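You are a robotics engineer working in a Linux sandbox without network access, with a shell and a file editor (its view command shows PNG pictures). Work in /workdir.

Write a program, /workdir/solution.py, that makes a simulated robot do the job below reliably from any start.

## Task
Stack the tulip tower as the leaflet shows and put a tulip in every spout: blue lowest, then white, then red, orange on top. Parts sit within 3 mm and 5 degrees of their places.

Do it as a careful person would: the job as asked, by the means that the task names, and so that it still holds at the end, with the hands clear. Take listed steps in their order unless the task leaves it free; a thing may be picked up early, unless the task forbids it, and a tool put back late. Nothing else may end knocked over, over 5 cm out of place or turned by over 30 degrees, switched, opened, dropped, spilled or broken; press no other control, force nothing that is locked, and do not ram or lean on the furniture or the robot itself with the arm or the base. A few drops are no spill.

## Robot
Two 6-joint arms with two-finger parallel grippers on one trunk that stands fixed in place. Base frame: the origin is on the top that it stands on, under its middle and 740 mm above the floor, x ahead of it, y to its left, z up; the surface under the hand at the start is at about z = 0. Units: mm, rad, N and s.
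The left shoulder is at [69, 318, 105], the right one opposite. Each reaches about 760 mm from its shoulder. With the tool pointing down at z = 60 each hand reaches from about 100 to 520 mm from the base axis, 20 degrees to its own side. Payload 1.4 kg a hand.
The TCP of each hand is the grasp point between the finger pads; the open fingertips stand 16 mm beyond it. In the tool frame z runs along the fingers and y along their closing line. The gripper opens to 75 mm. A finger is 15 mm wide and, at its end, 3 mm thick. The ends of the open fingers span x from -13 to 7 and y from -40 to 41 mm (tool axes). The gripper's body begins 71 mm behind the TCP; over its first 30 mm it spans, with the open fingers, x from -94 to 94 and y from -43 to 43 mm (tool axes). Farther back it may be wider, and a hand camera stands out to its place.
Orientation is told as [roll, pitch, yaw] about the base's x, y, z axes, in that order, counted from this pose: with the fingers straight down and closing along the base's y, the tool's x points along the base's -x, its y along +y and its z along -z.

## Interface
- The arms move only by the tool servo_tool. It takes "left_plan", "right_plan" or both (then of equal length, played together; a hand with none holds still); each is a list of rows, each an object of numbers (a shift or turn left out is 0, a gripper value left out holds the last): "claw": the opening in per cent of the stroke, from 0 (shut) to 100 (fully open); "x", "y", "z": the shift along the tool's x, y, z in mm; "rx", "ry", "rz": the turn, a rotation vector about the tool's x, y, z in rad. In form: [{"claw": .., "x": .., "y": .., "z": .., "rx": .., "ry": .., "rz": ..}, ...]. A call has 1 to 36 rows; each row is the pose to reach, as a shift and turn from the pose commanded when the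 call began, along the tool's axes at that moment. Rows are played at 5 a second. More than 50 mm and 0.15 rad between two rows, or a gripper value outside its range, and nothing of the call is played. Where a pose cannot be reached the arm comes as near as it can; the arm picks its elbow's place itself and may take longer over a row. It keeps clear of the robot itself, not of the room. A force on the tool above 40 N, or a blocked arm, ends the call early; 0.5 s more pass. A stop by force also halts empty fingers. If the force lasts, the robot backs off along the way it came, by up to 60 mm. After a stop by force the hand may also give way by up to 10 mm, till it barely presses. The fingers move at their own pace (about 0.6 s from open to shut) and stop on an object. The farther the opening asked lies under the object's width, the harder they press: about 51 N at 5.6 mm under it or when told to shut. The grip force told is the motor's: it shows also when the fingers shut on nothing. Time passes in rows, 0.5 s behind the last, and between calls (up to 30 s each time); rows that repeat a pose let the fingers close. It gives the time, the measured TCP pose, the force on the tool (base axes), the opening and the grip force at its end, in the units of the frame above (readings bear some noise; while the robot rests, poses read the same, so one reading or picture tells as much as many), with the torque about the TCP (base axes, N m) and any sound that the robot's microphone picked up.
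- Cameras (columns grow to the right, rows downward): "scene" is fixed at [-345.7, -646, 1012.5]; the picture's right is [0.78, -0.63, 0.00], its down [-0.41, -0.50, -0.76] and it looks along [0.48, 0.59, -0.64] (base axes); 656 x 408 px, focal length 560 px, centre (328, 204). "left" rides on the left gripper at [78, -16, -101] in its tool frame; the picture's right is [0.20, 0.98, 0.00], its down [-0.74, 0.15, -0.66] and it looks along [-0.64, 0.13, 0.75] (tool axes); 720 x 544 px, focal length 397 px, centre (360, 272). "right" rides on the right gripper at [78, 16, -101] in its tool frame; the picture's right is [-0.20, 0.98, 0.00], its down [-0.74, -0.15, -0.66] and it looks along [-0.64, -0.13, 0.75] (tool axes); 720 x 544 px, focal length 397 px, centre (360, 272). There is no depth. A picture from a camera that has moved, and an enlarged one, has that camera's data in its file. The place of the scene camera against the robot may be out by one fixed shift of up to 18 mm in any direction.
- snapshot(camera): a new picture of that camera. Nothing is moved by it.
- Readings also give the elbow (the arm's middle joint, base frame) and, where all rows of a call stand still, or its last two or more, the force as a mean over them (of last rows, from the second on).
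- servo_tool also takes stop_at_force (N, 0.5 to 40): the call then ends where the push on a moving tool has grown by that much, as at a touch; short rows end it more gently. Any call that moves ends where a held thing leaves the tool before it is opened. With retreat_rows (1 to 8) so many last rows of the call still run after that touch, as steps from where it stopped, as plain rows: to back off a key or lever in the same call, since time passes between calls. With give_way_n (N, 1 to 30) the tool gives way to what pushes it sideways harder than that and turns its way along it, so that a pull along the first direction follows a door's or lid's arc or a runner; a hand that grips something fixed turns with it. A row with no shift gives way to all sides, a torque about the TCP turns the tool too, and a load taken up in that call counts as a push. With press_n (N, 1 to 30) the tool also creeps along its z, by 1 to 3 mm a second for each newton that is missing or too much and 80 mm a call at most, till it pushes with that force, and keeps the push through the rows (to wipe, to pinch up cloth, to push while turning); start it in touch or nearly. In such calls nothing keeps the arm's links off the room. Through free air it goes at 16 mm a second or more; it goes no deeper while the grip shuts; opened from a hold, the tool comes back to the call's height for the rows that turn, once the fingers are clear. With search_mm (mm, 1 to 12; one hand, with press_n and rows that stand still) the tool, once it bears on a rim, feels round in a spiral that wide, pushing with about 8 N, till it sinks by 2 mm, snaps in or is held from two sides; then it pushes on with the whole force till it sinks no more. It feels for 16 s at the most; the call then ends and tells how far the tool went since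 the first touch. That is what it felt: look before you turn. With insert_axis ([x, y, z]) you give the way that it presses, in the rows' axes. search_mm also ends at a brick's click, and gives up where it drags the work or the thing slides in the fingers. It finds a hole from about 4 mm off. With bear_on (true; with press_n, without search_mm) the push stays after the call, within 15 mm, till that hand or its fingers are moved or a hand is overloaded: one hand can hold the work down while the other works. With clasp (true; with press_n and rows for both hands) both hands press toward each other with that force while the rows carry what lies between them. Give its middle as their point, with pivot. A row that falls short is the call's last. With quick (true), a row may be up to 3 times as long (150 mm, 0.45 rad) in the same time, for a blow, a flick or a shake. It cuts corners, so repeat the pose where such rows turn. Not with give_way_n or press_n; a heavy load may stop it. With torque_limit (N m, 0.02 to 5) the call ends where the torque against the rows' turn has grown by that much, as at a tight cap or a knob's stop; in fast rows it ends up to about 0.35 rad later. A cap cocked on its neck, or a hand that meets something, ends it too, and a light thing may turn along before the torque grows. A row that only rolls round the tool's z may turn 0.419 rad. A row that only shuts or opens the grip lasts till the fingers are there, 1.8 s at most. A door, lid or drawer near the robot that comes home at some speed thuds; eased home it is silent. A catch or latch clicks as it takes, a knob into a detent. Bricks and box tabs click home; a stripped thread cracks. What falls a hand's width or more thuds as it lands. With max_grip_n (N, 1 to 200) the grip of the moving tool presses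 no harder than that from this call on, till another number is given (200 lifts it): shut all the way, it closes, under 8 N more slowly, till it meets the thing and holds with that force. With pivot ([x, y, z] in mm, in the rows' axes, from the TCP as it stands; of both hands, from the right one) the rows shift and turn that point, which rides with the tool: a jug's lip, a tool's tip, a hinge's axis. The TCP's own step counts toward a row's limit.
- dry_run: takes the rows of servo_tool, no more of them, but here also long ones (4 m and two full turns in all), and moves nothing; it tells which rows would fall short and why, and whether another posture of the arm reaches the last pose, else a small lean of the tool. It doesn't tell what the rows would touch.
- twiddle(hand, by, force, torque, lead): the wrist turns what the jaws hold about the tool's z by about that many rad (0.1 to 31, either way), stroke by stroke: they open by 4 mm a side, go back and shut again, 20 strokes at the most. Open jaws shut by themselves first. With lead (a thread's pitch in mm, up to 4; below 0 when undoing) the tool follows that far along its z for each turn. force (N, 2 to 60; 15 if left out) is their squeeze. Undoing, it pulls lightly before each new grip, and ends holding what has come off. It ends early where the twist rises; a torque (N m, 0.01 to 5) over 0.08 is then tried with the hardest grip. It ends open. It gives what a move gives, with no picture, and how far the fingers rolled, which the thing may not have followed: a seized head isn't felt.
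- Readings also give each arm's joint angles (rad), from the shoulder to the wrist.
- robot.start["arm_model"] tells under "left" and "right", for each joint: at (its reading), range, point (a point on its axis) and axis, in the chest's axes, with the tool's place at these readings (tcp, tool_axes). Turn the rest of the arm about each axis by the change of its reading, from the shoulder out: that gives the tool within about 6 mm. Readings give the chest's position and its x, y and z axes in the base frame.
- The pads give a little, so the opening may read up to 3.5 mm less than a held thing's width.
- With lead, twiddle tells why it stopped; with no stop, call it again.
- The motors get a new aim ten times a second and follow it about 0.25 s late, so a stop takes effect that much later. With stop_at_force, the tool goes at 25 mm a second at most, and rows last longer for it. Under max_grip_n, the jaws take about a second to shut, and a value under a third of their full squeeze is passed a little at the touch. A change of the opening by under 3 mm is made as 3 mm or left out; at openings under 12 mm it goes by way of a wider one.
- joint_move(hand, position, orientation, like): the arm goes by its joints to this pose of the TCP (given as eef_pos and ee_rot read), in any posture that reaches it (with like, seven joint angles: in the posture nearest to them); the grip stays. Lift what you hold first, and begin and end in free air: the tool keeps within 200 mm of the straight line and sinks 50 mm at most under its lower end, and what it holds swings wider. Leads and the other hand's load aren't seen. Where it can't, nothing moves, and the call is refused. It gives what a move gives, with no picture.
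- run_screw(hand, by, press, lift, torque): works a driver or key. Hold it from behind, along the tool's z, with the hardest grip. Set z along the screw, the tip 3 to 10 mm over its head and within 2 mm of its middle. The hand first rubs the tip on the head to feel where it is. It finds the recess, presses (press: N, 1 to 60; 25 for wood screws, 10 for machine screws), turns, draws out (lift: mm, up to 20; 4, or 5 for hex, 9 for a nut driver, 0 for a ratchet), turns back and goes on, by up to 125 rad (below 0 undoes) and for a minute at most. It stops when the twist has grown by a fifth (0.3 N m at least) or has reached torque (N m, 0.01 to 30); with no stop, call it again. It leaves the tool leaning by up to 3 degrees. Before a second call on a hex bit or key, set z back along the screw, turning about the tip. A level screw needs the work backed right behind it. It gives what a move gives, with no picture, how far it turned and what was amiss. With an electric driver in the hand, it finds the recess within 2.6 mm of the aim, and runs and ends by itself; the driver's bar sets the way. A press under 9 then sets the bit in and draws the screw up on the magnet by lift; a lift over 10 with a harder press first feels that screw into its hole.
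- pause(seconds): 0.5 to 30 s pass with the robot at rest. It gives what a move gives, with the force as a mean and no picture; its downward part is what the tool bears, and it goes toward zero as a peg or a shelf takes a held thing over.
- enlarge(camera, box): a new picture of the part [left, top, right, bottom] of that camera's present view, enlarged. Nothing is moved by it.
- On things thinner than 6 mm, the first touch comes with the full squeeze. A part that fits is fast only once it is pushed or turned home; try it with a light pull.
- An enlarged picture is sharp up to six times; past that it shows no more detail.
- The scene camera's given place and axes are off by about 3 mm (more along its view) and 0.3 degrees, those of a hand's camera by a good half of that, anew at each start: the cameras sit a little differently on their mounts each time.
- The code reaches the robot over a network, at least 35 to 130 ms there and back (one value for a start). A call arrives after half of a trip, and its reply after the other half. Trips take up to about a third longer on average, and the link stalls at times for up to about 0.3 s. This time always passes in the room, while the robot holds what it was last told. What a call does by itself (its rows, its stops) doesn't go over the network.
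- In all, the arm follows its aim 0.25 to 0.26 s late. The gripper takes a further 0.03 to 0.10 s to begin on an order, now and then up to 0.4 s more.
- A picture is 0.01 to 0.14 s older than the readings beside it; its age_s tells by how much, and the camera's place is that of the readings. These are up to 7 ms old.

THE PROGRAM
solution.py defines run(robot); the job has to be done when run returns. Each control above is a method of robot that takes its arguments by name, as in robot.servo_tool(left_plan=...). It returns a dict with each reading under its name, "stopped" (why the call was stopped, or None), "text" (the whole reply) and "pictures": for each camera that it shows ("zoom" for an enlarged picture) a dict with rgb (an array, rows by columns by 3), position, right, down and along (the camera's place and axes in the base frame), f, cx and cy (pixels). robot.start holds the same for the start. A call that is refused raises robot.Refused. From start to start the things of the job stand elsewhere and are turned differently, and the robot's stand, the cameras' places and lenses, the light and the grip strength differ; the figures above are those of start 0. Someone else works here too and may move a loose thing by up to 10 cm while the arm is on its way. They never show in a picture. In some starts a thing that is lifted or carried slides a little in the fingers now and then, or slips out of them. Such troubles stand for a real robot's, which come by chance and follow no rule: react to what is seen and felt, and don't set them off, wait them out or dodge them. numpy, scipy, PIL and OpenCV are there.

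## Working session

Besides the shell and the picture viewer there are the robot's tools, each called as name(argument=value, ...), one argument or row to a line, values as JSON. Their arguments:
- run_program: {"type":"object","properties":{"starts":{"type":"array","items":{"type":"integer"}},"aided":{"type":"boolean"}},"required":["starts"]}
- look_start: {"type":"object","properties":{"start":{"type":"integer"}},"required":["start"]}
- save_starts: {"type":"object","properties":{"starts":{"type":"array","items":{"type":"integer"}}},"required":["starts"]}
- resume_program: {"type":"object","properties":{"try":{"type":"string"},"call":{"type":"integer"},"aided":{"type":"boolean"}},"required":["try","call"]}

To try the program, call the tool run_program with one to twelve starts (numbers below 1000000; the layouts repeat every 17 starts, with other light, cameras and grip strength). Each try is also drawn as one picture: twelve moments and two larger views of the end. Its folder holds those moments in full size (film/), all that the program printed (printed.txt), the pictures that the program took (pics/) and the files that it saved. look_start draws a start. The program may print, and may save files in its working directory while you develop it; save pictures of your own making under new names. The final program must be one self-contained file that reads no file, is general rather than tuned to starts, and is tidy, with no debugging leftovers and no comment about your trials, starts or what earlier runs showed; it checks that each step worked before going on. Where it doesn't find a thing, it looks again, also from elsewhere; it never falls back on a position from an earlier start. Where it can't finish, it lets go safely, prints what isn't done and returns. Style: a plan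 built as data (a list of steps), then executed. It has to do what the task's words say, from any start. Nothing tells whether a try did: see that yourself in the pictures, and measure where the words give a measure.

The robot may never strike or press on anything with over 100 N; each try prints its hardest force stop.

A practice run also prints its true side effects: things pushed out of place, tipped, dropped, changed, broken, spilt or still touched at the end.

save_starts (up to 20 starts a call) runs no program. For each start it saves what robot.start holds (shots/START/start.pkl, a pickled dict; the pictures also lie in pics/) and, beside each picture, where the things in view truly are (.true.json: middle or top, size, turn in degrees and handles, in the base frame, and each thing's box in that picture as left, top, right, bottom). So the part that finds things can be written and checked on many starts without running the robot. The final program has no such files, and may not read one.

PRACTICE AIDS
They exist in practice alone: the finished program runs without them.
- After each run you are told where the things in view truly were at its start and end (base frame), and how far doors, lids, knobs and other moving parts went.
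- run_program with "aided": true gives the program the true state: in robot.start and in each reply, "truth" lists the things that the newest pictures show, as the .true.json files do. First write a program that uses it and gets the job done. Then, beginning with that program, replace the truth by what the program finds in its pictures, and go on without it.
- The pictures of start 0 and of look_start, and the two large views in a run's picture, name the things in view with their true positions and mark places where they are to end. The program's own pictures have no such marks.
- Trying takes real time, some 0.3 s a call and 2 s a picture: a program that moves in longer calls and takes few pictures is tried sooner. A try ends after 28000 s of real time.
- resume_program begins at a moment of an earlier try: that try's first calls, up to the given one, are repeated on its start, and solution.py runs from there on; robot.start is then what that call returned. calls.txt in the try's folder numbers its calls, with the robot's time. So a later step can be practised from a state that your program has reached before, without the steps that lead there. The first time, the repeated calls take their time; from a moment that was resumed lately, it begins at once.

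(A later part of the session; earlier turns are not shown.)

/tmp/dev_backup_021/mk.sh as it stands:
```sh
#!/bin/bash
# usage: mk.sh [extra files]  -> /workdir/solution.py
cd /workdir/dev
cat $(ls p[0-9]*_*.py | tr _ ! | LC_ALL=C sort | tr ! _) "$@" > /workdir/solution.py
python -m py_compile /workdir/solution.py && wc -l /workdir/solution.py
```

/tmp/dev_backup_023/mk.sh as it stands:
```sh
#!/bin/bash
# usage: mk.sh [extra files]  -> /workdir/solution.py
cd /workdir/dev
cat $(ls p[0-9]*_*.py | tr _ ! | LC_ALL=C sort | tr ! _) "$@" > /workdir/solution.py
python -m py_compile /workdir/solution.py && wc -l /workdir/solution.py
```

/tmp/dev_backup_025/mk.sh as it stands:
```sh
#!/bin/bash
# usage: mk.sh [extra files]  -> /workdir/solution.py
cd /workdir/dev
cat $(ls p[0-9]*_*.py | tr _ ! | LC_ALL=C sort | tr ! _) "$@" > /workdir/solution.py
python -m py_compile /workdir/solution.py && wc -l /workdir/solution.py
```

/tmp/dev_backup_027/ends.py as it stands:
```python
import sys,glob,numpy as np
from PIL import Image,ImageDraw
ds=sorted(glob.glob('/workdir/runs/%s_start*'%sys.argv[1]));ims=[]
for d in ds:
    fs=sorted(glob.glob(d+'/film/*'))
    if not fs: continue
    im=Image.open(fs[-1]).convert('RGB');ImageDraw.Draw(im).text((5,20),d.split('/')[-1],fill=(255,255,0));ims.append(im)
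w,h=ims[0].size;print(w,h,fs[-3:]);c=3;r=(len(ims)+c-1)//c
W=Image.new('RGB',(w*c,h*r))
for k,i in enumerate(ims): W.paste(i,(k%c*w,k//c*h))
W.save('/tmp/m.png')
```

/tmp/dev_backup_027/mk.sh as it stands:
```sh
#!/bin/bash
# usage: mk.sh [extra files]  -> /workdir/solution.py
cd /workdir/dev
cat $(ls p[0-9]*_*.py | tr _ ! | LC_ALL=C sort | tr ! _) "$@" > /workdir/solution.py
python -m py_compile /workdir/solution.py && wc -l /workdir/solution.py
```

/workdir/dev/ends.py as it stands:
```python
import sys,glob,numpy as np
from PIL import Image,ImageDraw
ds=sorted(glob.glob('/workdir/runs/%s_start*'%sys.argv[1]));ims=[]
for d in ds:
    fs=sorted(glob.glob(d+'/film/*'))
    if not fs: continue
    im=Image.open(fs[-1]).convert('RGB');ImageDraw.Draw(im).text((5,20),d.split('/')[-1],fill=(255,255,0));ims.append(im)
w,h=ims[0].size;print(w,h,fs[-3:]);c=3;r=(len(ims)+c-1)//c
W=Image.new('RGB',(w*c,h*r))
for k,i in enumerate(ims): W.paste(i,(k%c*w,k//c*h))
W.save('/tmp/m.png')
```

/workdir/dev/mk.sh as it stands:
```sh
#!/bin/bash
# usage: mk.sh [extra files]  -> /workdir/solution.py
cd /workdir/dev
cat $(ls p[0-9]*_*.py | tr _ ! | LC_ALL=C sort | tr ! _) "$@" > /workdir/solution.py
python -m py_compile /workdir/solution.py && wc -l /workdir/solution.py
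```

run_program(
  starts=[257,263,268,262,271,272,273,274,275,276,277,278],
  aided=false,
)

```text
start 257: the program ran to its end; ended at 1469 s after 805 calls; force stops 0; side effects: none; picture: runs/033_start257/film.png
truly, at the start (base frame, mm): large tower tier middle [151.0, 444.0, 29.0], turned -150.0 degrees; medium tower tier middle [435.0, 570.0, 29.0], turned 47.0 degrees; small tower tier middle [438.0, 201.0, 29.0], turned -93.0 degrees; blue wooden tulip middle [183.0, 621.0, 66.0], turned -93.0 degrees; blue wooden tulip middle [263.0, 13.0, 66.0], turned -84.0 degrees; blue wooden tulip middle [273.0, 571.0, 66.0], turned -93.0 degrees; blue wooden tulip middle [222.0, -37.0, 66.0], turned -84.0 degrees; white wooden tulip middle [227.0, 573.0, 66.0], turned -93.0 degrees; white wooden tulip middle [171.0, 3.0, 66.0], turned -84.0 degrees; white wooden tulip middle [321.0, 615.0, 66.0], turned -93.0 degrees; white wooden tulip middle [313.0, -28.0, 66.0], turned -84.0 degrees; red wooden tulip middle [275.0, 617.0, 66.0], turned -93.0 degrees; red wooden tulip middle [171.0, -43.0, 66.0], turned -84.0 degrees; red wooden tulip middle [319.0, 569.0, 66.0], turned -93.0 degrees; red wooden tulip middle [217.0, 8.0, 66.0], turned -84.0 degrees; orange wooden tulip middle [303.0, 18.0, 66.0], turned -84.0 degrees
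truly, at the end (base frame, mm): large tower tier middle [290.0, 301.0, 80.0], turned 90.0 degrees; medium tower tier middle [290.0, 302.0, 130.0], turned 0.0 degrees; small tower tier middle [290.0, 302.0, 180.0], turned -89.0 degrees; tower spire middle [290.0, 303.0, 236.0], turned 1.0 degrees; blue wooden tulip middle [347.0, 244.0, 117.0], turned -133.0 degrees; blue wooden tulip middle [347.0, 358.0, 117.0], turned -69.0 degrees; blue wooden tulip middle [232.0, 357.0, 117.0], turned -117.0 degrees; blue wooden tulip middle [233.0, 243.0, 117.0], turned -27.0 degrees; white wooden tulip middle [342.0, 355.0, 167.0], turned -129.0 degrees; white wooden tulip middle [343.0, 249.0, 167.0], turned -117.0 degrees; white wooden tulip middle [237.0, 354.0, 167.0], turned -105.0 degrees; white wooden tulip middle [237.0, 248.0, 167.0], turned -87.0 degrees; red wooden tulip middle [240.0, 351.0, 217.0], turned -6.0 degrees; red wooden tulip middle [340.0, 254.0, 217.0], turned -83.0 degrees; red wooden tulip middle [338.0, 352.0, 217.0], turned -95.0 degrees; red wooden tulip middle [241.0, 252.0, 217.0], turned -61.0 degrees
Trying again, as the tulip shows as the white tulip.
Trying again, as the tulip shows as the white tulip.
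Trying again, as no blue tulip is to be found.
The tower is stacked, with a tulip in every spout.

start 263: the program ran to its end; ended at 1371 s after 761 calls; force stops 0; side effects: none; picture: runs/033_start263/film.png
truly, at the start (base frame, mm): large tower tier middle [414.0, 108.0, 29.0], turned 171.0 degrees; medium tower tier middle [441.0, 420.0, 29.0], turned -82.0 degrees; small tower tier middle [198.0, 298.0, 29.0], turned 164.0 degrees; tower spire middle [172.0, 197.0, 35.0], turned -1.0 degrees; blue wooden tulip middle [175.0, 540.0, 66.0], turned -109.0 degrees; blue wooden tulip middle [256.0, 45.0, 66.0], turned -79.0 degrees; blue wooden tulip middle [247.0, 467.0, 66.0], turned -109.0 degrees; blue wooden tulip middle [220.0, -9.0, 66.0], turned -79.0 degrees; white wooden tulip middle [203.0, 482.0, 66.0], turned -109.0 degrees; white wooden tulip middle [165.0, 27.0, 66.0], turned -79.0 degrees; white wooden tulip middle [305.0, 496.0, 66.0], turned -109.0 degrees; white wooden tulip middle [310.0, 9.0, 66.0], turned -79.0 degrees; red wooden tulip middle [262.0, 510.0, 66.0], turned -109.0 degrees; red wooden tulip middle [170.0, -19.0, 66.0], turned -79.0 degrees; red wooden tulip middle [291.0, 452.0, 66.0], turned -109.0 degrees; red wooden tulip middle [211.0, 36.0, 66.0], turned -79.0 degrees
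truly, at the end (base frame, mm): large tower tier middle [340.0, 251.0, 80.0], turned 180.0 degrees; medium tower tier middle [341.0, 252.0, 130.0], turned -90.0 degrees; small tower tier middle [341.0, 251.0, 180.0], turned 90.0 degrees; tower spire middle [340.0, 252.0, 236.0], turned 0.0 degrees; blue wooden tulip middle [283.0, 308.0, 117.0], turned 173.0 degrees; blue wooden tulip middle [397.0, 308.0, 117.0], turned -3.0 degrees; blue wooden tulip middle [283.0, 194.0, 117.0], turned 111.0 degrees; blue wooden tulip middle [397.0, 194.0, 117.0], turned -156.0 degrees; white wooden tulip middle [394.0, 305.0, 167.0], turned -163.0 degrees; white wooden tulip middle [394.0, 198.0, 167.0], turned -7.0 degrees; white wooden tulip middle [288.0, 305.0, 167.0], turned -125.0 degrees; white wooden tulip middle [288.0, 198.0, 167.0], turned -27.0 degrees; red wooden tulip middle [292.0, 301.0, 217.0], turned -93.0 degrees; red wooden tulip middle [389.0, 202.0, 217.0], turned -93.0 degrees; red wooden tulip middle [390.0, 300.0, 217.0], turned -140.0 degrees; red wooden tulip middle [291.0, 203.0, 217.0], turned -63.0 degrees
Trying again, as the medium tier is not where it was.
Trying again, as the spire stands at another turn.
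The tower is stacked, with a tulip in every spout.

start 268: the program ran to its end; ended at 1489 s after 792 calls; force stops 0; side effects: none; picture: runs/033_start268/film.png
truly, at the start (base frame, mm): large tower tier middle [252.0, 33.0, 29.0], turned -9.0 degrees; medium tower tier middle [372.0, 356.0, 29.0], turned -46.0 degrees; small tower tier middle [190.0, 384.0, 29.0], turned -168.0 degrees; tower spire middle [176.0, -80.0, 35.0], turned -92.0 degrees; blue wooden tulip middle [284.0, 544.0, 66.0], turned -84.0 degrees; blue wooden tulip middle [338.0, -77.0, 66.0], turned -75.0 degrees; blue wooden tulip middle [380.0, 508.0, 66.0], turned -84.0 degrees; blue wooden tulip middle [306.0, -134.0, 66.0], turned -75.0 degrees; white wooden tulip middle [334.0, 503.0, 66.0], turned -84.0 degrees; white wooden tulip middle [249.0, -102.0, 66.0], turned -75.0 degrees; white wooden tulip middle [421.0, 559.0, 66.0], turned -84.0 degrees; white wooden tulip middle [395.0, -110.0, 66.0], turned -75.0 degrees; red wooden tulip middle [375.0, 554.0, 66.0], turned -84.0 degrees; red wooden tulip middle [257.0, -147.0, 66.0], turned -75.0 degrees; red wooden tulip middle [426.0, 513.0, 66.0], turned -84.0 degrees; red wooden tulip middle [294.0, -90.0, 66.0], turned -75.0 degrees
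truly, at the end (base frame, mm): large tower tier middle [290.0, 201.0, 80.0], turned 90.0 degrees; medium tower tier middle [290.0, 201.0, 130.0], turned 0.0 degrees; small tower tier middle [290.0, 201.0, 180.0], turned 90.0 degrees; tower spire middle [289.0, 201.0, 236.0], turned 0.0 degrees; blue wooden tulip middle [233.0, 258.0, 117.0], turned -50.0 degrees; blue wooden tulip middle [233.0, 144.0, 117.0], turned -2.0 degrees; blue wooden tulip middle [347.0, 258.0, 117.0], turned -96.0 degrees; blue wooden tulip middle [347.0, 144.0, 118.0], turned -66.0 degrees; white wooden tulip middle [343.0, 148.0, 167.0], turned -178.0 degrees; white wooden tulip middle [237.0, 253.0, 167.0], turned -40.0 degrees; white wooden tulip middle [343.0, 254.0, 167.0], turned -86.0 degrees; white wooden tulip middle [237.0, 148.0, 167.0], turned -16.0 degrees; red wooden tulip middle [241.0, 250.0, 217.0], turned -103.0 degrees; red wooden tulip middle [339.0, 152.0, 217.0], turned -62.0 degrees; red wooden tulip middle [339.0, 250.0, 217.0], turned -96.0 degrees; red wooden tulip middle [241.0, 152.0, 217.0], turned -35.0 degrees
Trying again, as the tulip shows as the white tulip.
Trying again, as the tulip shows as the white tulip.
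Trying again, as no blue tulip is to be found.
The tower is stacked, with a tulip in every spout.

start 262: the program ran to its end; ended at 1394 s after 748 calls; force stops 0; side effects: none; picture: runs/033_start262/film.png
truly, at the start (base frame, mm): large tower tier middle [193.0, 143.0, 29.0], turned -20.0 degrees; medium tower tier middle [229.0, 457.0, 29.0], turned 39.0 degrees; small tower tier middle [114.0, 457.0, 31.0], turned -137.0 degrees; tower spire middle [122.0, -141.0, 35.0], turned -133.0 degrees; blue wooden tulip middle [129.0, 626.0, 66.0], turned -97.0 degrees; blue wooden tulip middle [306.0, 10.0, 66.0], turned -91.0 degrees; blue wooden tulip middle [214.0, 569.0, 66.0], turned -97.0 degrees; blue wooden tulip middle [259.0, -35.0, 66.0], turned -91.0 degrees; white wooden tulip middle [169.0, 575.0, 66.0], turned -97.0 degrees; white wooden tulip middle [214.0, 12.0, 66.0], turned -91.0 degrees; white wooden tulip middle [266.0, 609.0, 66.0], turned -97.0 degrees; white wooden tulip middle [351.0, -36.0, 66.0], turned -91.0 degrees; red wooden tulip middle [220.0, 615.0, 66.0], turned -97.0 degrees; red wooden tulip middle [208.0, -34.0, 66.0], turned -91.0 degrees; red wooden tulip middle [260.0, 563.0, 66.0], turned -97.0 degrees; red wooden tulip middle [260.0, 11.0, 66.0], turned -91.0 degrees
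truly, at the end (base frame, mm): large tower tier middle [239.0, 301.0, 80.0], turned 0.0 degrees; medium tower tier middle [239.0, 301.0, 130.0], turned 1.0 degrees; small tower tier middle [239.0, 302.0, 180.0], turned 0.0 degrees; tower spire middle [238.0, 301.0, 236.0], turned -90.0 degrees; blue wooden tulip middle [297.0, 358.0, 117.0], turned -97.0 degrees; blue wooden tulip middle [297.0, 244.0, 117.0], turned -145.0 degrees; blue wooden tulip middle [183.0, 358.0, 117.0], turned -93.0 degrees; blue wooden tulip middle [182.0, 244.0, 117.0], turned -97.0 degrees; white wooden tulip middle [292.0, 355.0, 167.0], turned -140.0 degrees; white wooden tulip middle [293.0, 249.0, 167.0], turned -116.0 degrees; white wooden tulip middle [185.0, 353.0, 167.0], turned 3.0 degrees; white wooden tulip middle [187.0, 247.0, 167.0], turned -87.0 degrees; red wooden tulip middle [288.0, 253.0, 217.0], turned -178.0 degrees; red wooden tulip middle [189.0, 253.0, 217.0], turned -62.0 degrees; red wooden tulip middle [288.0, 350.0, 217.0], turned -110.0 degrees; red wooden tulip middle [190.0, 351.0, 217.0], turned 14.0 degrees
Trying again, as the holder is not where it was.
Trying again, as no red tulip is to be found.
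The tower is stacked, with a tulip in every spout.

start 271: the program ran to its end; ended at 1303 s after 675 calls; force stops 0; side effects: none; picture: runs/033_start271/film.png
truly, at the start (base frame, mm): large tower tier middle [193.0, 206.0, 29.0], turned 67.0 degrees; medium tower tier middle [477.0, 352.0, 29.0], turned -115.0 degrees; small tower tier middle [529.0, 605.0, 29.0], turned 114.0 degrees; tower spire middle [298.0, 148.0, 35.0], turned 158.0 degrees; blue wooden tulip middle [225.0, 440.0, 66.0], turned -70.0 degrees; blue wooden tulip middle [329.0, -53.0, 66.0], turned -121.0 degrees; blue wooden tulip middle [327.0, 429.0, 66.0], turned -70.0 degrees; blue wooden tulip middle [266.0, -69.0, 66.0], turned -121.0 degrees; white wooden tulip middle [284.0, 413.0, 66.0], turned -70.0 degrees; white wooden tulip middle [250.0, -5.0, 66.0], turned -121.0 degrees; white wooden tulip middle [355.0, 488.0, 66.0], turned -70.0 degrees; white wooden tulip middle [344.0, -116.0, 66.0], turned -121.0 degrees; red wooden tulip middle [311.0, 472.0, 66.0], turned -70.0 degrees; red wooden tulip middle [222.0, -42.0, 66.0], turned -121.0 degrees; red wooden tulip middle [370.0, 445.0, 66.0], turned -70.0 degrees; red wooden tulip middle [289.0, -29.0, 66.0], turned -121.0 degrees
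truly, at the end (base frame, mm): large tower tier middle [341.0, 251.0, 80.0], turned 90.0 degrees; medium tower tier middle [340.0, 251.0, 130.0], turned -90.0 degrees; small tower tier middle [340.0, 251.0, 180.0], turned 92.0 degrees; tower spire middle [340.0, 251.0, 236.0], turned 92.0 degrees; blue wooden tulip middle [284.0, 308.0, 117.0], turned -50.0 degrees; blue wooden tulip middle [398.0, 308.0, 117.0], turned -63.0 degrees; blue wooden tulip middle [284.0, 193.0, 117.0], turned -178.0 degrees; blue wooden tulip middle [398.0, 194.0, 117.0], turned -145.0 degrees; white wooden tulip middle [288.0, 304.0, 167.0], turned -93.0 degrees; white wooden tulip middle [393.0, 304.0, 167.0], turned -56.0 degrees; white wooden tulip middle [394.0, 198.0, 167.0], turned -117.0 degrees; white wooden tulip middle [287.0, 198.0, 167.0], turned -106.0 degrees; red wooden tulip middle [290.0, 298.0, 217.0], turned -88.0 degrees; red wooden tulip middle [391.0, 203.0, 217.0], turned -121.0 degrees; red wooden tulip middle [293.0, 200.0, 217.0], turned -109.0 degrees; red wooden tulip middle [388.0, 302.0, 217.0], turned -54.0 degrees
The tower is stacked, with a tulip in every spout.

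start 272: the program ran to its end; ended at 1261 s after 691 calls; force stops 0; side effects: none; picture: runs/033_start272/film.png
truly, at the start (base frame, mm): large tower tier middle [140.0, 34.0, 29.0], turned -172.0 degrees; medium tower tier middle [432.0, 218.0, 29.0], turned -9.0 degrees; small tower tier middle [513.0, 347.0, 29.0], turned -11.0 degrees; tower spire middle [331.0, 260.0, 35.0], turned 34.0 degrees; blue wooden tulip middle [198.0, 406.0, 66.0], turned -60.0 degrees; blue wooden tulip middle [273.0, -85.0, 66.0], turned -77.0 degrees; blue wooden tulip middle [301.0, 412.0, 66.0], turned -60.0 degrees; blue wooden tulip middle [238.0, -140.0, 66.0], turned -77.0 degrees; white wooden tulip middle [261.0, 389.0, 66.0], turned -60.0 degrees; white wooden tulip middle [183.0, -105.0, 66.0], turned -77.0 degrees; white wooden tulip middle [318.0, 475.0, 66.0], turned -60.0 degrees; white wooden tulip middle [328.0, -119.0, 66.0], turned -77.0 degrees; red wooden tulip middle [278.0, 452.0, 66.0], turned -60.0 degrees; red wooden tulip middle [189.0, -151.0, 66.0], turned -77.0 degrees; red wooden tulip middle [341.0, 435.0, 66.0], turned -60.0 degrees; red wooden tulip middle [228.0, -95.0, 66.0], turned -77.0 degrees
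truly, at the end (base frame, mm): large tower tier middle [291.0, 149.0, 80.0], turned -90.0 degrees; medium tower tier middle [292.0, 149.0, 130.0], turned 0.0 degrees; small tower tier middle [291.0, 149.0, 180.0], turned 0.0 degrees; tower spire middle [291.0, 150.0, 236.0], turned 0.0 degrees; blue wooden tulip middle [348.0, 207.0, 117.0], turned -130.0 degrees; blue wooden tulip middle [234.0, 92.0, 117.0], turned -19.0 degrees; blue wooden tulip middle [234.0, 207.0, 117.0], turned -93.0 degrees; blue wooden tulip middle [348.0, 92.0, 117.0], turned -89.0 degrees; white wooden tulip middle [238.0, 201.0, 167.0], turned -83.0 degrees; white wooden tulip middle [238.0, 96.0, 167.0], turned -96.0 degrees; white wooden tulip middle [344.0, 202.0, 167.0], turned -74.0 degrees; white wooden tulip middle [344.0, 95.0, 167.0], turned -6.0 degrees; red wooden tulip middle [243.0, 199.0, 217.0], turned -125.0 degrees; red wooden tulip middle [242.0, 100.0, 217.0], turned -49.0 degrees; red wooden tulip middle [341.0, 198.0, 217.0], turned -97.0 degrees; red wooden tulip middle [340.0, 100.0, 217.0], turned -76.0 degrees
The tower is stacked, with a tulip in every spout.

start 273: the program ran to its end; ended at 1311 s after 712 calls; force stops 0; side effects: none; picture: runs/033_start273/film.png
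truly, at the start (base frame, mm): large tower tier middle [121.0, -124.0, 29.0], turned -125.0 degrees; medium tower tier middle [445.0, 128.0, 29.0], turned -6.0 degrees; small tower tier middle [199.0, 64.0, 29.0], turned -160.0 degrees; tower spire middle [474.0, -99.0, 35.0], turned 150.0 degrees; blue wooden tulip middle [325.0, 295.0, 66.0], turned -61.0 degrees; blue wooden tulip middle [264.0, -393.0, 66.0], turned -118.0 degrees; blue wooden tulip middle [428.0, 300.0, 66.0], turned -61.0 degrees; blue wooden tulip middle [202.0, -413.0, 66.0], turned -118.0 degrees; white wooden tulip middle [387.0, 278.0, 66.0], turned -61.0 degrees; white wooden tulip middle [182.0, -351.0, 66.0], turned -118.0 degrees; white wooden tulip middle [445.0, 363.0, 66.0], turned -61.0 degrees; white wooden tulip middle [283.0, -455.0, 66.0], turned -118.0 degrees; red wooden tulip middle [405.0, 340.0, 66.0], turned -61.0 degrees; red wooden tulip middle [157.0, -389.0, 66.0], turned -118.0 degrees; red wooden tulip middle [468.0, 323.0, 66.0], turned -61.0 degrees; red wooden tulip middle [223.0, -372.0, 66.0], turned -118.0 degrees
truly, at the end (base frame, mm): large tower tier middle [341.0, -50.0, 80.0], turned -90.0 degrees; medium tower tier middle [341.0, -51.0, 130.0], turned -89.0 degrees; small tower tier middle [342.0, -51.0, 180.0], turned -179.0 degrees; tower spire middle [342.0, -51.0, 236.0], turned 91.0 degrees; blue wooden tulip middle [284.0, 6.0, 118.0], turned -134.0 degrees; blue wooden tulip middle [398.0, -107.0, 117.0], turned -88.0 degrees; blue wooden tulip middle [398.0, 7.0, 117.0], turned -96.0 degrees; blue wooden tulip middle [284.0, -108.0, 117.0], turned -55.0 degrees; white wooden tulip middle [287.0, 1.0, 167.0], turned -83.0 degrees;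 white wooden tulip middle [396.0, -103.0, 167.0], turned -82.0 degrees; white wooden tulip middle [393.0, 3.0, 167.0], turned -160.0 degrees; white wooden tulip middle [289.0, -105.0, 167.0], turned -16.0 degrees; red wooden tulip middle [292.0, -3.0, 217.0], turned -123.0 degrees; red wooden tulip middle [294.0, -102.0, 217.0], turned -27.0 degrees; red wooden tulip middle [390.0, -1.0, 217.0], turned -88.0 degrees; red wooden tulip middle [392.0, -100.0, 217.0], turned -5.0 degrees
Trying again, as the tulip shows as the white tulip.
Trying again, as the tulip shows as the white tulip.
Trying again, as no blue tulip is to be found.
The tower is stacked, with a tulip in every spout.

start 274: the program ran to its end; ended at 1269 s after 688 calls; force stops 0; side effects: none; picture: runs/033_start274/film.png
truly, at the start (base frame, mm): large tower tier middle [151.0, 444.0, 29.0], turned -150.0 degrees; medium tower tier middle [435.0, 570.0, 29.0], turned 47.0 degrees; small tower tier middle [438.0, 201.0, 29.0], turned -93.0 degrees; tower spire middle [383.0, -60.0, 35.0], turned -61.0 degrees; blue wooden tulip middle [183.0, 621.0, 66.0], turned -93.0 degrees; blue wooden tulip middle [263.0, 13.0, 66.0], turned -84.0 degrees; blue wooden tulip middle [273.0, 571.0, 66.0], turned -93.0 degrees; blue wooden tulip middle [222.0, -37.0, 66.0], turned -84.0 degrees; white wooden tulip middle [227.0, 573.0, 66.0], turned -93.0 degrees; white wooden tulip middle [171.0, 3.0, 66.0], turned -84.0 degrees; white wooden tulip middle [321.0, 615.0, 66.0], turned -93.0 degrees; white wooden tulip middle [313.0, -28.0, 66.0], turned -84.0 degrees; red wooden tulip middle [275.0, 617.0, 66.0], turned -93.0 degrees; red wooden tulip middle [171.0, -43.0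, 66.0], turned -84.0 degrees; red wooden tulip middle [319.0, 569.0, 66.0], turned -93.0 degrees; red wooden tulip middle [217.0, 8.0, 66.0], turned -84.0 degrees
truly, at the end (base frame, mm): large tower tier middle [289.0, 300.0, 80.0], turned 90.0 degrees; medium tower tier middle [290.0, 300.0, 130.0], turned 0.0 degrees; small tower tier middle [290.0, 301.0, 180.0], turned -89.0 degrees; tower spire middle [289.0, 302.0, 236.0], turned 1.0 degrees; blue wooden tulip middle [347.0, 357.0, 117.0], turned -97.0 degrees; blue wooden tulip middle [232.0, 244.0, 118.0], turned -16.0 degrees; blue wooden tulip middle [232.0, 357.0, 117.0], turned -117.0 degrees; blue wooden tulip middle [346.0, 243.0, 117.0], turned -51.0 degrees; white wooden tulip middle [343.0, 247.0, 167.0], turned -177.0 degrees; white wooden tulip middle [342.0, 354.0, 167.0], turned 7.0 degrees; white wooden tulip middle [236.0, 353.0, 167.0], turned 3.0 degrees; white wooden tulip middle [237.0, 247.0, 167.0], turned -27.0 degrees; red wooden tulip middle [240.0, 349.0, 217.0], turned -19.0 degrees; red wooden tulip middle [339.0, 252.0, 217.0], turned -92.0 degrees; red wooden tulip middle [339.0, 350.0, 217.0], turned -96.0 degrees; red wooden tulip middle [242.0, 251.0, 217.0], turned -55.0 degrees
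The tower is stacked, with a tulip in every spout.

start 275: the program ran to its end; ended at 1345 s after 747 calls; force stops 0; side effects: none; picture: runs/033_start275/film.png
truly, at the start (base frame, mm): large tower tier middle [140.0, -95.0, 29.0], turned -122.0 degrees; medium tower tier middle [328.0, 232.0, 29.0], turned 179.0 degrees; small tower tier middle [136.0, 143.0, 29.0], turned 65.0 degrees; tower spire middle [502.0, 113.0, 35.0], turned -123.0 degrees; blue wooden tulip middle [280.0, 400.0, 66.0], turned -78.0 degrees; blue wooden tulip middle [368.0, -307.0, 66.0], turned -119.0 degrees; blue wooden tulip middle [379.0, 374.0, 66.0], turned -78.0 degrees; blue wooden tulip middle [305.0, -325.0, 66.0], turned -119.0 degrees; white wooden tulip middle [334.0, 365.0, 66.0], turned -78.0 degrees; white wooden tulip middle [287.0, -263.0, 66.0], turned -119.0 degrees; white wooden tulip middle [415.0, 429.0, 66.0], turned -78.0 degrees; white wooden tulip middle [386.0, -370.0, 66.0], turned -119.0 degrees; red wooden tulip middle [370.0, 420.0, 66.0], turned -78.0 degrees; red wooden tulip middle [261.0, -300.0, 66.0], turned -119.0 degrees; red wooden tulip middle [424.0, 384.0, 66.0], turned -78.0 degrees; red wooden tulip middle [328.0, -285.0, 66.0], turned -119.0 degrees
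truly, at the end (base frame, mm): large tower tier middle [340.0, 49.0, 80.0], turned -90.0 degrees; medium tower tier middle [341.0, 49.0, 130.0], turned -180.0 degrees; small tower tier middle [342.0, 49.0, 180.0], turned 89.0 degrees; tower spire middle [341.0, 48.0, 236.0], turned -91.0 degrees; blue wooden tulip middle [283.0, 106.0, 118.0], turned -137.0 degrees; blue wooden tulip middle [284.0, -8.0, 117.0], turned -27.0 degrees; blue wooden tulip middle [397.0, 107.0, 117.0], turned -87.0 degrees; blue wooden tulip middle [397.0, -8.0, 117.0], turned -92.0 degrees; white wooden tulip middle [288.0, 102.0, 167.0], turned -80.0 degrees; white wooden tulip middle [395.0, -4.0, 167.0], turned -83.0 degrees; white wooden tulip middle [394.0, 102.0, 167.0], turned -73.0 degrees; white wooden tulip middle [288.0, -4.0, 167.0], turned 7.0 degrees; red wooden tulip middle [294.0, 99.0, 217.0], turned -137.0 degrees; red wooden tulip middle [292.0, 1.0, 217.0], turned -60.0 degrees; red wooden tulip middle [391.0, 97.0, 217.0], turned -176.0 degrees; red wooden tulip middle [389.0, -1.0, 217.0], turned -66.0 degrees
Trying again, as the tulip shows as the white tulip.
Trying again, as the tulip shows as the white tulip.
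Trying again, as no blue tulip is to be found.
The tower is stacked, with a tulip in every spout.

start 276: the simulator could not run this start; take another

start 277: the program ran to its end; ended at 1279 s after 705 calls; force stops 0; side effects: none; picture: runs/033_start277/film.png
truly, at the start (base frame, mm): large tower tier middle [315.0, -26.0, 29.0], turned -138.0 degrees; medium tower tier middle [476.0, 486.0, 29.0], turned -156.0 degrees; small tower tier middle [464.0, 295.0, 29.0], turned -167.0 degrees; tower spire middle [219.0, 138.0, 35.0], turned 41.0 degrees; blue wooden tulip middle [176.0, 444.0, 66.0], turned -75.0 degrees; blue wooden tulip middle [414.0, -163.0, 66.0], turned -80.0 degrees; blue wooden tulip middle [277.0, 424.0, 66.0], turned -75.0 degrees; blue wooden tulip middle [377.0, -216.0, 66.0], turned -80.0 degrees; white wooden tulip middle [232.0, 412.0, 66.0], turned -75.0 degrees; white wooden tulip middle [323.0, -179.0, 66.0], turned -80.0 degrees; white wooden tulip middle [309.0, 480.0, 66.0], turned -75.0 degrees; white wooden tulip middle [467.0, -200.0, 66.0], turned -80.0 degrees; red wooden tulip middle [265.0, 468.0, 66.0], turned -75.0 degrees; red wooden tulip middle [327.0, -225.0, 66.0], turned -80.0 degrees; red wooden tulip middle [321.0, 436.0, 66.0], turned -75.0 degrees; red wooden tulip middle [369.0, -171.0, 66.0], turned -80.0 degrees
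truly, at the end (base frame, mm): large tower tier middle [341.0, 149.0, 80.0], turned -90.0 degrees; medium tower tier middle [341.0, 149.0, 130.0], turned 180.0 degrees; small tower tier middle [342.0, 149.0, 180.0], turned 179.0 degrees; tower spire middle [341.0, 149.0, 236.0], turned 89.0 degrees; blue wooden tulip middle [284.0, 207.0, 117.0], turned -93.0 degrees; blue wooden tulip middle [284.0, 92.0, 117.0], turned -27.0 degrees; blue wooden tulip middle [398.0, 207.0, 117.0], turned -88.0 degrees; blue wooden tulip middle [398.0, 92.0, 117.0], turned -84.0 degrees; white wooden tulip middle [289.0, 202.0, 167.0], turned -153.0 degrees; white wooden tulip middle [394.0, 95.0, 167.0], turned -58.0 degrees; white wooden tulip middle [395.0, 201.0, 167.0], turned -63.0 degrees; white wooden tulip middle [288.0, 96.0, 167.0], turned -28.0 degrees; red wooden tulip middle [294.0, 198.0, 217.0], turned -115.0 degrees; red wooden tulip middle [390.0, 99.0, 217.0], turned -44.0 degrees; red wooden tulip middle [392.0, 196.0, 217.0], turned -98.0 degrees; red wooden tulip middle [292.0, 101.0, 217.0], turned -36.0 degrees
Trying again, as the left arm stopped: it fell short.
Trying again, as the left arm stopped: it fell short.
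Trying again, as the tulip shows as the orange tulip.
Trying again, as no red tulip is to be found.
The tower is stacked, with a tulip in every spout.

start 278: the program ran to its end; ended at 1221 s after 670 calls; force stops 0; side effects: none; picture: runs/033_start278/film.png
truly, at the start (base frame, mm): large tower tier middle [172.0, 170.0, 29.0], turned -77.0 degrees; medium tower tier middle [445.0, 408.0, 29.0], turned -77.0 degrees; small tower tier middle [386.0, 622.0, 29.0], turned -52.0 degrees; tower spire middle [219.0, 18.0, 35.0], turned -69.0 degrees; blue wooden tulip middle [161.0, 449.0, 66.0], turned -76.0 degrees; blue wooden tulip middle [426.0, -148.0, 66.0], turned -88.0 degrees; blue wooden tulip middle [262.0, 426.0, 66.0], turned -76.0 degrees; blue wooden tulip middle [382.0, -196.0, 66.0], turned -88.0 degrees; white wooden tulip middle [217.0, 415.0, 66.0], turned -76.0 degrees; white wooden tulip middle [334.0, -152.0, 66.0], turned -88.0 degrees; white wooden tulip middle [295.0, 482.0, 66.0], turned -76.0 degrees; white wooden tulip middle [474.0, -192.0, 66.0], turned -88.0 degrees; red wooden tulip middle [251.0, 471.0, 66.0], turned -76.0 degrees; red wooden tulip middle [331.0, -198.0, 66.0], turned -88.0 degrees; red wooden tulip middle [306.0, 437.0, 66.0], turned -76.0 degrees; red wooden tulip middle [380.0, -150.0, 66.0], turned -88.0 degrees
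truly, at the end (base frame, mm): large tower tier middle [340.0, 150.0, 80.0], turned -90.0 degrees; medium tower tier middle [340.0, 151.0, 130.0], turned -90.0 degrees; small tower tier middle [340.0, 152.0, 180.0], turned -90.0 degrees; tower spire middle [339.0, 152.0, 236.0], turned 1.0 degrees; blue wooden tulip middle [283.0, 207.0, 117.0], turned -117.0 degrees; blue wooden tulip middle [397.0, 93.0, 117.0], turned -84.0 degrees; blue wooden tulip middle [397.0, 208.0, 117.0], turned -88.0 degrees; blue wooden tulip middle [283.0, 94.0, 117.0], turned -31.0 degrees; white wooden tulip middle [394.0, 204.0, 167.0], turned -141.0 degrees; white wooden tulip middle [393.0, 98.0, 167.0], turned -7.0 degrees; white wooden tulip middle [288.0, 205.0, 167.0], turned -126.0 degrees; white wooden tulip middle [287.0, 98.0, 167.0], turned -27.0 degrees; red wooden tulip middle [291.0, 200.0, 217.0], turned -113.0 degrees; red wooden tulip middle [389.0, 103.0, 217.0], turned -50.0 degrees; red wooden tulip middle [389.0, 201.0, 217.0], turned -96.0 degrees; red wooden tulip middle [291.0, 103.0, 217.0], turned -45.0 degrees
The tower is stacked, with a tulip in every spout.
```

```bash
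cd /workdir/runs; grep -H INJECT 033_*/dev.log; grep -B8 -A14 "holder is not" 033_start262/dev.log | cut -c1-200; python /workdir/dev/ends.py 033
```

```text
033_start257/dev.log:INJECT swap 2 1 in hand only
033_start262/dev.log:INJECT swap 4 5 
033_start268/dev.log:INJECT swap 2 1 
033_start273/dev.log:INJECT swap 2 1 
033_start275/dev.log:INJECT swap 2 1 
033_start277/dev.log:INJECT swap 4 5 
  fit 121 call 579 l:0.76/182 r:0.79/531 s:0.82/542 | small:0.74/107 red t:0.87/182 1.3s 
   misfit [0.2 0.2 0.7]
   SKEW small tier 0.2 -> 0.2 calls 0 0.1 0.2 0.4 -0.2
  fit 122 call 584 l:0.78/63 r:0.79/508 s:0.81/534 | red t:0.84/183 1.1s 
   after arm red tulip [0.5 0.  3.7]
ITEM red tulip right 30 0+0 small tier call 584 cpu 337 real 2503
  fit 123 call 589 r:0.71/238 | holde:0.00/0 red t:0.31/47 0.3s 
  fit 123 REJECTED
TROUBLE 589 Trying again, as the holder is not where it was.
  recognise scene [285. -30.] 0.42 ('holder', array([277.6,   1.1,  -0. ]), 0) 0.7s
  recognise scene [277.7   1.1] 0.42 ('holder', array([277.7,   0.9,  -0. ]), 0) 0.6s
  recognise scene [195.   0.] 0.43 ('holder', array([277.6,   0.6,  -0. ]), 0) 0.6s
  recognise scene [277.5   0.6] 0.43 ('holder', array([277.2,   0.6,  -0. ]), 0) 0.6s
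  recognise scene [ 330. -120.] 0.24 ('holder', array([279.1, -45.2,   0. ]), 0) 0.5s
  recognise scene [279.1 -45.1] 0.42 ('holder', array([277.7,   1.3,  -0. ]), 0) 0.5s
ITEM red tulip right 30 0+0 small tier call 597 cpu 344 real 2543
  fit 124 call 600 r:0.71/643 | holde:0.58/28 | holde [ 0.7 -1.5  0. ] [ 0.  -0.   0.1] 0.6s 
  fit 125 call 602 r:0.78/618 | holde:0.59/31 0.7s 
  fit 126 call 610 r:0.77/603 l:0.30/6 s:0.83/691 | small:0.73/84 red t:0.85/229 | red t [ 1.   1.2 -0.3] [ 0.4  0.  -0.1] 1.1s 
   misfit [ 6.6 47.8  1. ]
  fit 127 call 614 r:0.74/555 l:0.32/7 s:0.82/714 | small:0.72/88 red t:0.84/229 0.9s 
   misfit [ 1.8 36.8  0.6]
  fit 128 call 627 r:0.73/498 l:0.35/7 s:0.80/653 | small:0.72/101 red t:0.80/154 1.1s 
640 400 ['/workdir/runs/033_start278/film/09_874s.png', '/workdir/runs/033_start278/film/10_1082s.png', '/workdir/runs/033_start278/film/11_1221s.png']
```

View /tmp/m.png

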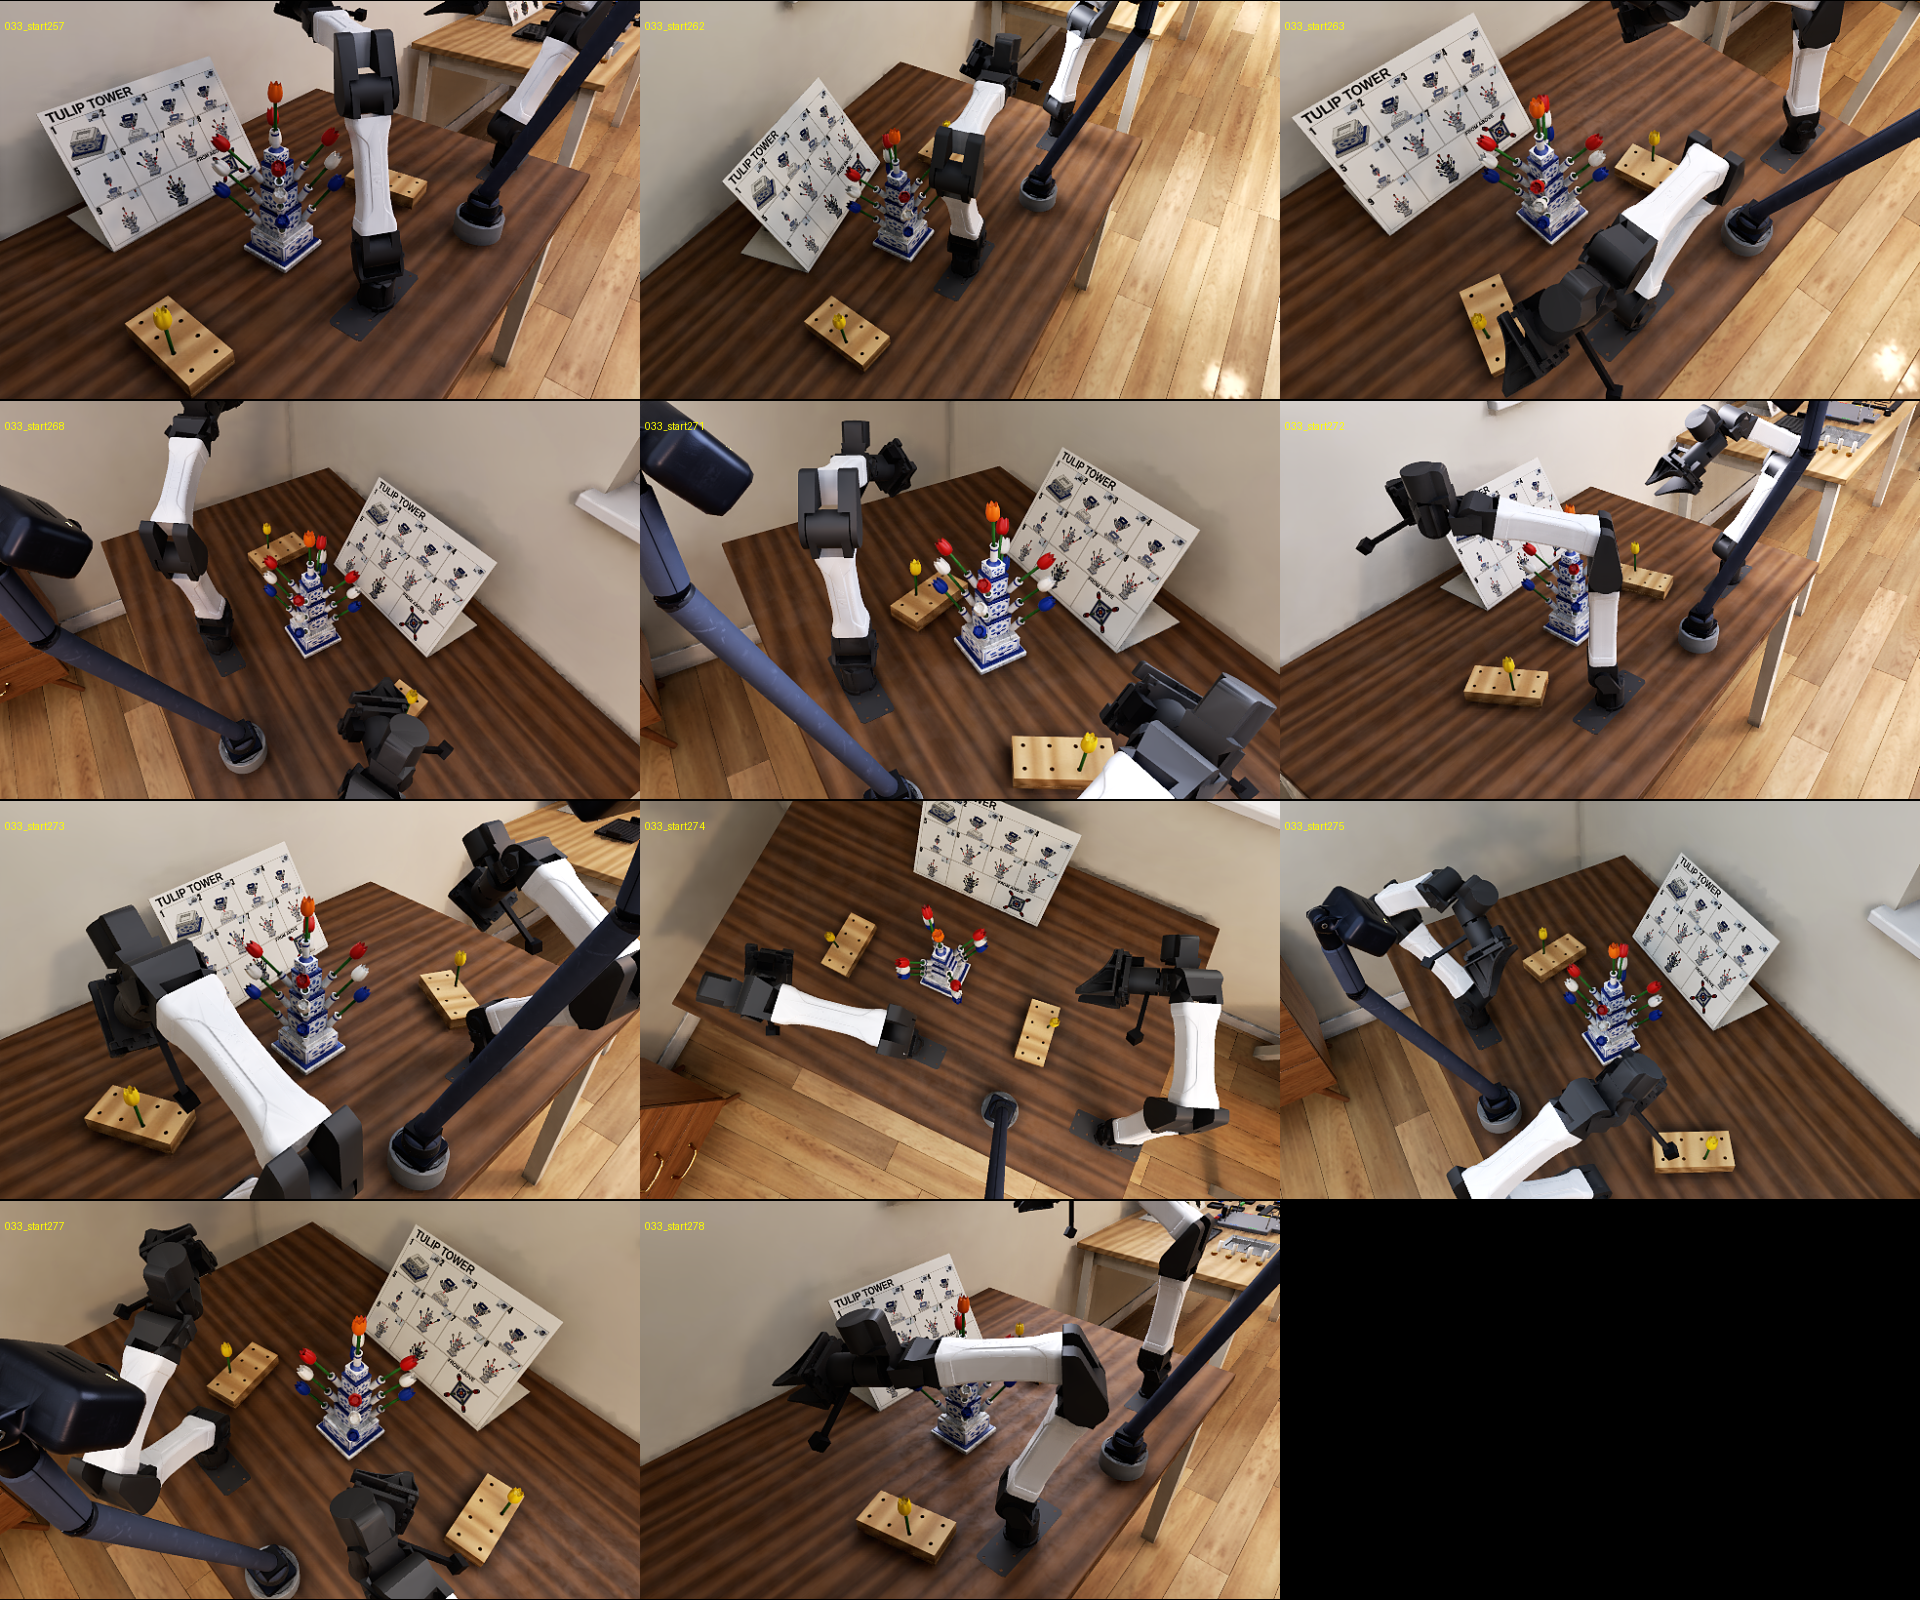

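```bash
cd /workdir/dev; ./mk.sh; awk 'length>120' /workdir/solution.py | wc -l; grep -c -E "INJECT|LOG\(|pickle|Recorder|open\(" /workdir/solution.py; cp /workdir/solution.py /tmp/final_candidate_2.py; md5sum /workdir/solution.py; diff /tmp/final_candidate_1.py /workdir/solution.py | grep '^>'
```

```text
2311 /workdir/solution.py
0
0
b59349217d6e1beda9ee25752499594a  /workdir/solution.py
>         unshaded = hue / ramp(red, -60, 160)  # Orange turns reddish in the shade.
>         paint[RED] = warm * ramp(-unshaded, -0.2, -0.1)
>         paint[ORANGE] = ramp(-cool, 0.8, 1.2) * ramp(unshaded, 0.1, 0.2) * ramp(-hue, -0.62, -0.5)
>     def read_blossom(self, tulip, view):
>         """The kind whose colour a view shows in the place of a tulip's blossom; SOME_TULIP if that isn't plain."""
>         points, paints = place(tulip.pose, BLOSSOM_POINTS), np.array([*TULIPS, BLACK])
>         votes = view.paint_at(paints[:, None], view.project(points[view.sees(points, solids_of(self.bodies()), 20)]))
>         votes = votes[:-1, (votes[-1] < 0.5) | (votes[:-1].max(0) > 0.5)]
>         shares = votes.sum(1) / max(votes.shape[1], 1)
>         plain = votes.shape[1] > 24 and shares.max() > max(0.4, 3 * np.sort(shares)[-2])
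>         return TULIPS[paints[shares.argmax()]] if plain else SOME_TULIP
> 
>         """The same if its stem shows too, and None if nothing is there."""
>         stem, kind = place(tulip.pose, STEM_POINTS), self.read_blossom(tulip, view)
>         stem = stem[view.sees(stem, solids_of(self.bodies()), 9)]
>         self.colours, self.reread = [], False
>         self.colours = []
>         if kind.is_tulip:
>             self.check_colour(thing, fit.views)
>         elif thing is root and thing.local[2, 2] > 0.99:
>             self.check_turn(thing, fit.views[0])
> 
>     def check_colour(self, tulip, views):
>         """Renames a tulip if two views of this move show another colour and none its own, unless it was just reread."""
>         self.colours += [self.bench.read_blossom(tulip, view) for view in views]
>         for kind in TULIPS.values():
>             if self.colours.count(kind) > 1 and tulip.kind not in self.colours and not self.reread:
>                 tulip.paint_as(kind)
>                 raise Trouble(f"the tulip shows as the {kind.name}")
> 
>     def check_turn(self, thing, view):
>         """A square part also fits at a wrong turn, if poorly; so other turns are tried."""
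>         others = [body for body in self.bench.bodies() if body is not thing]
>         twins = [standing(thing.kind, thing.local @ spin(EZ * turn * DEG), 1.5, 10) for turn in (0, 30, 60)]
>         scores = [Fit([(view.at(view.pose), [twin])], others, NEAR).score() for twin in twins]
>         if max(scores) > scores[0] + 0.07:
>             thing.local = twins[np.argmax(scores)].local
>             raise Trouble(f"the {thing.kind.name} stands at another turn")
>         fit = self.look(arm, [thing, where.parent] if where.parent else [], where.mouth(thing.kind))
>         if where.parent and not fit:
>         if where.parent and thing.kind.is_tulip:
>             self.check_colour(thing, fit.views)
>                 self.reread = True
>             raise Trouble(f"no {step.kind.name} is to be found")
>             self.reread = False
```

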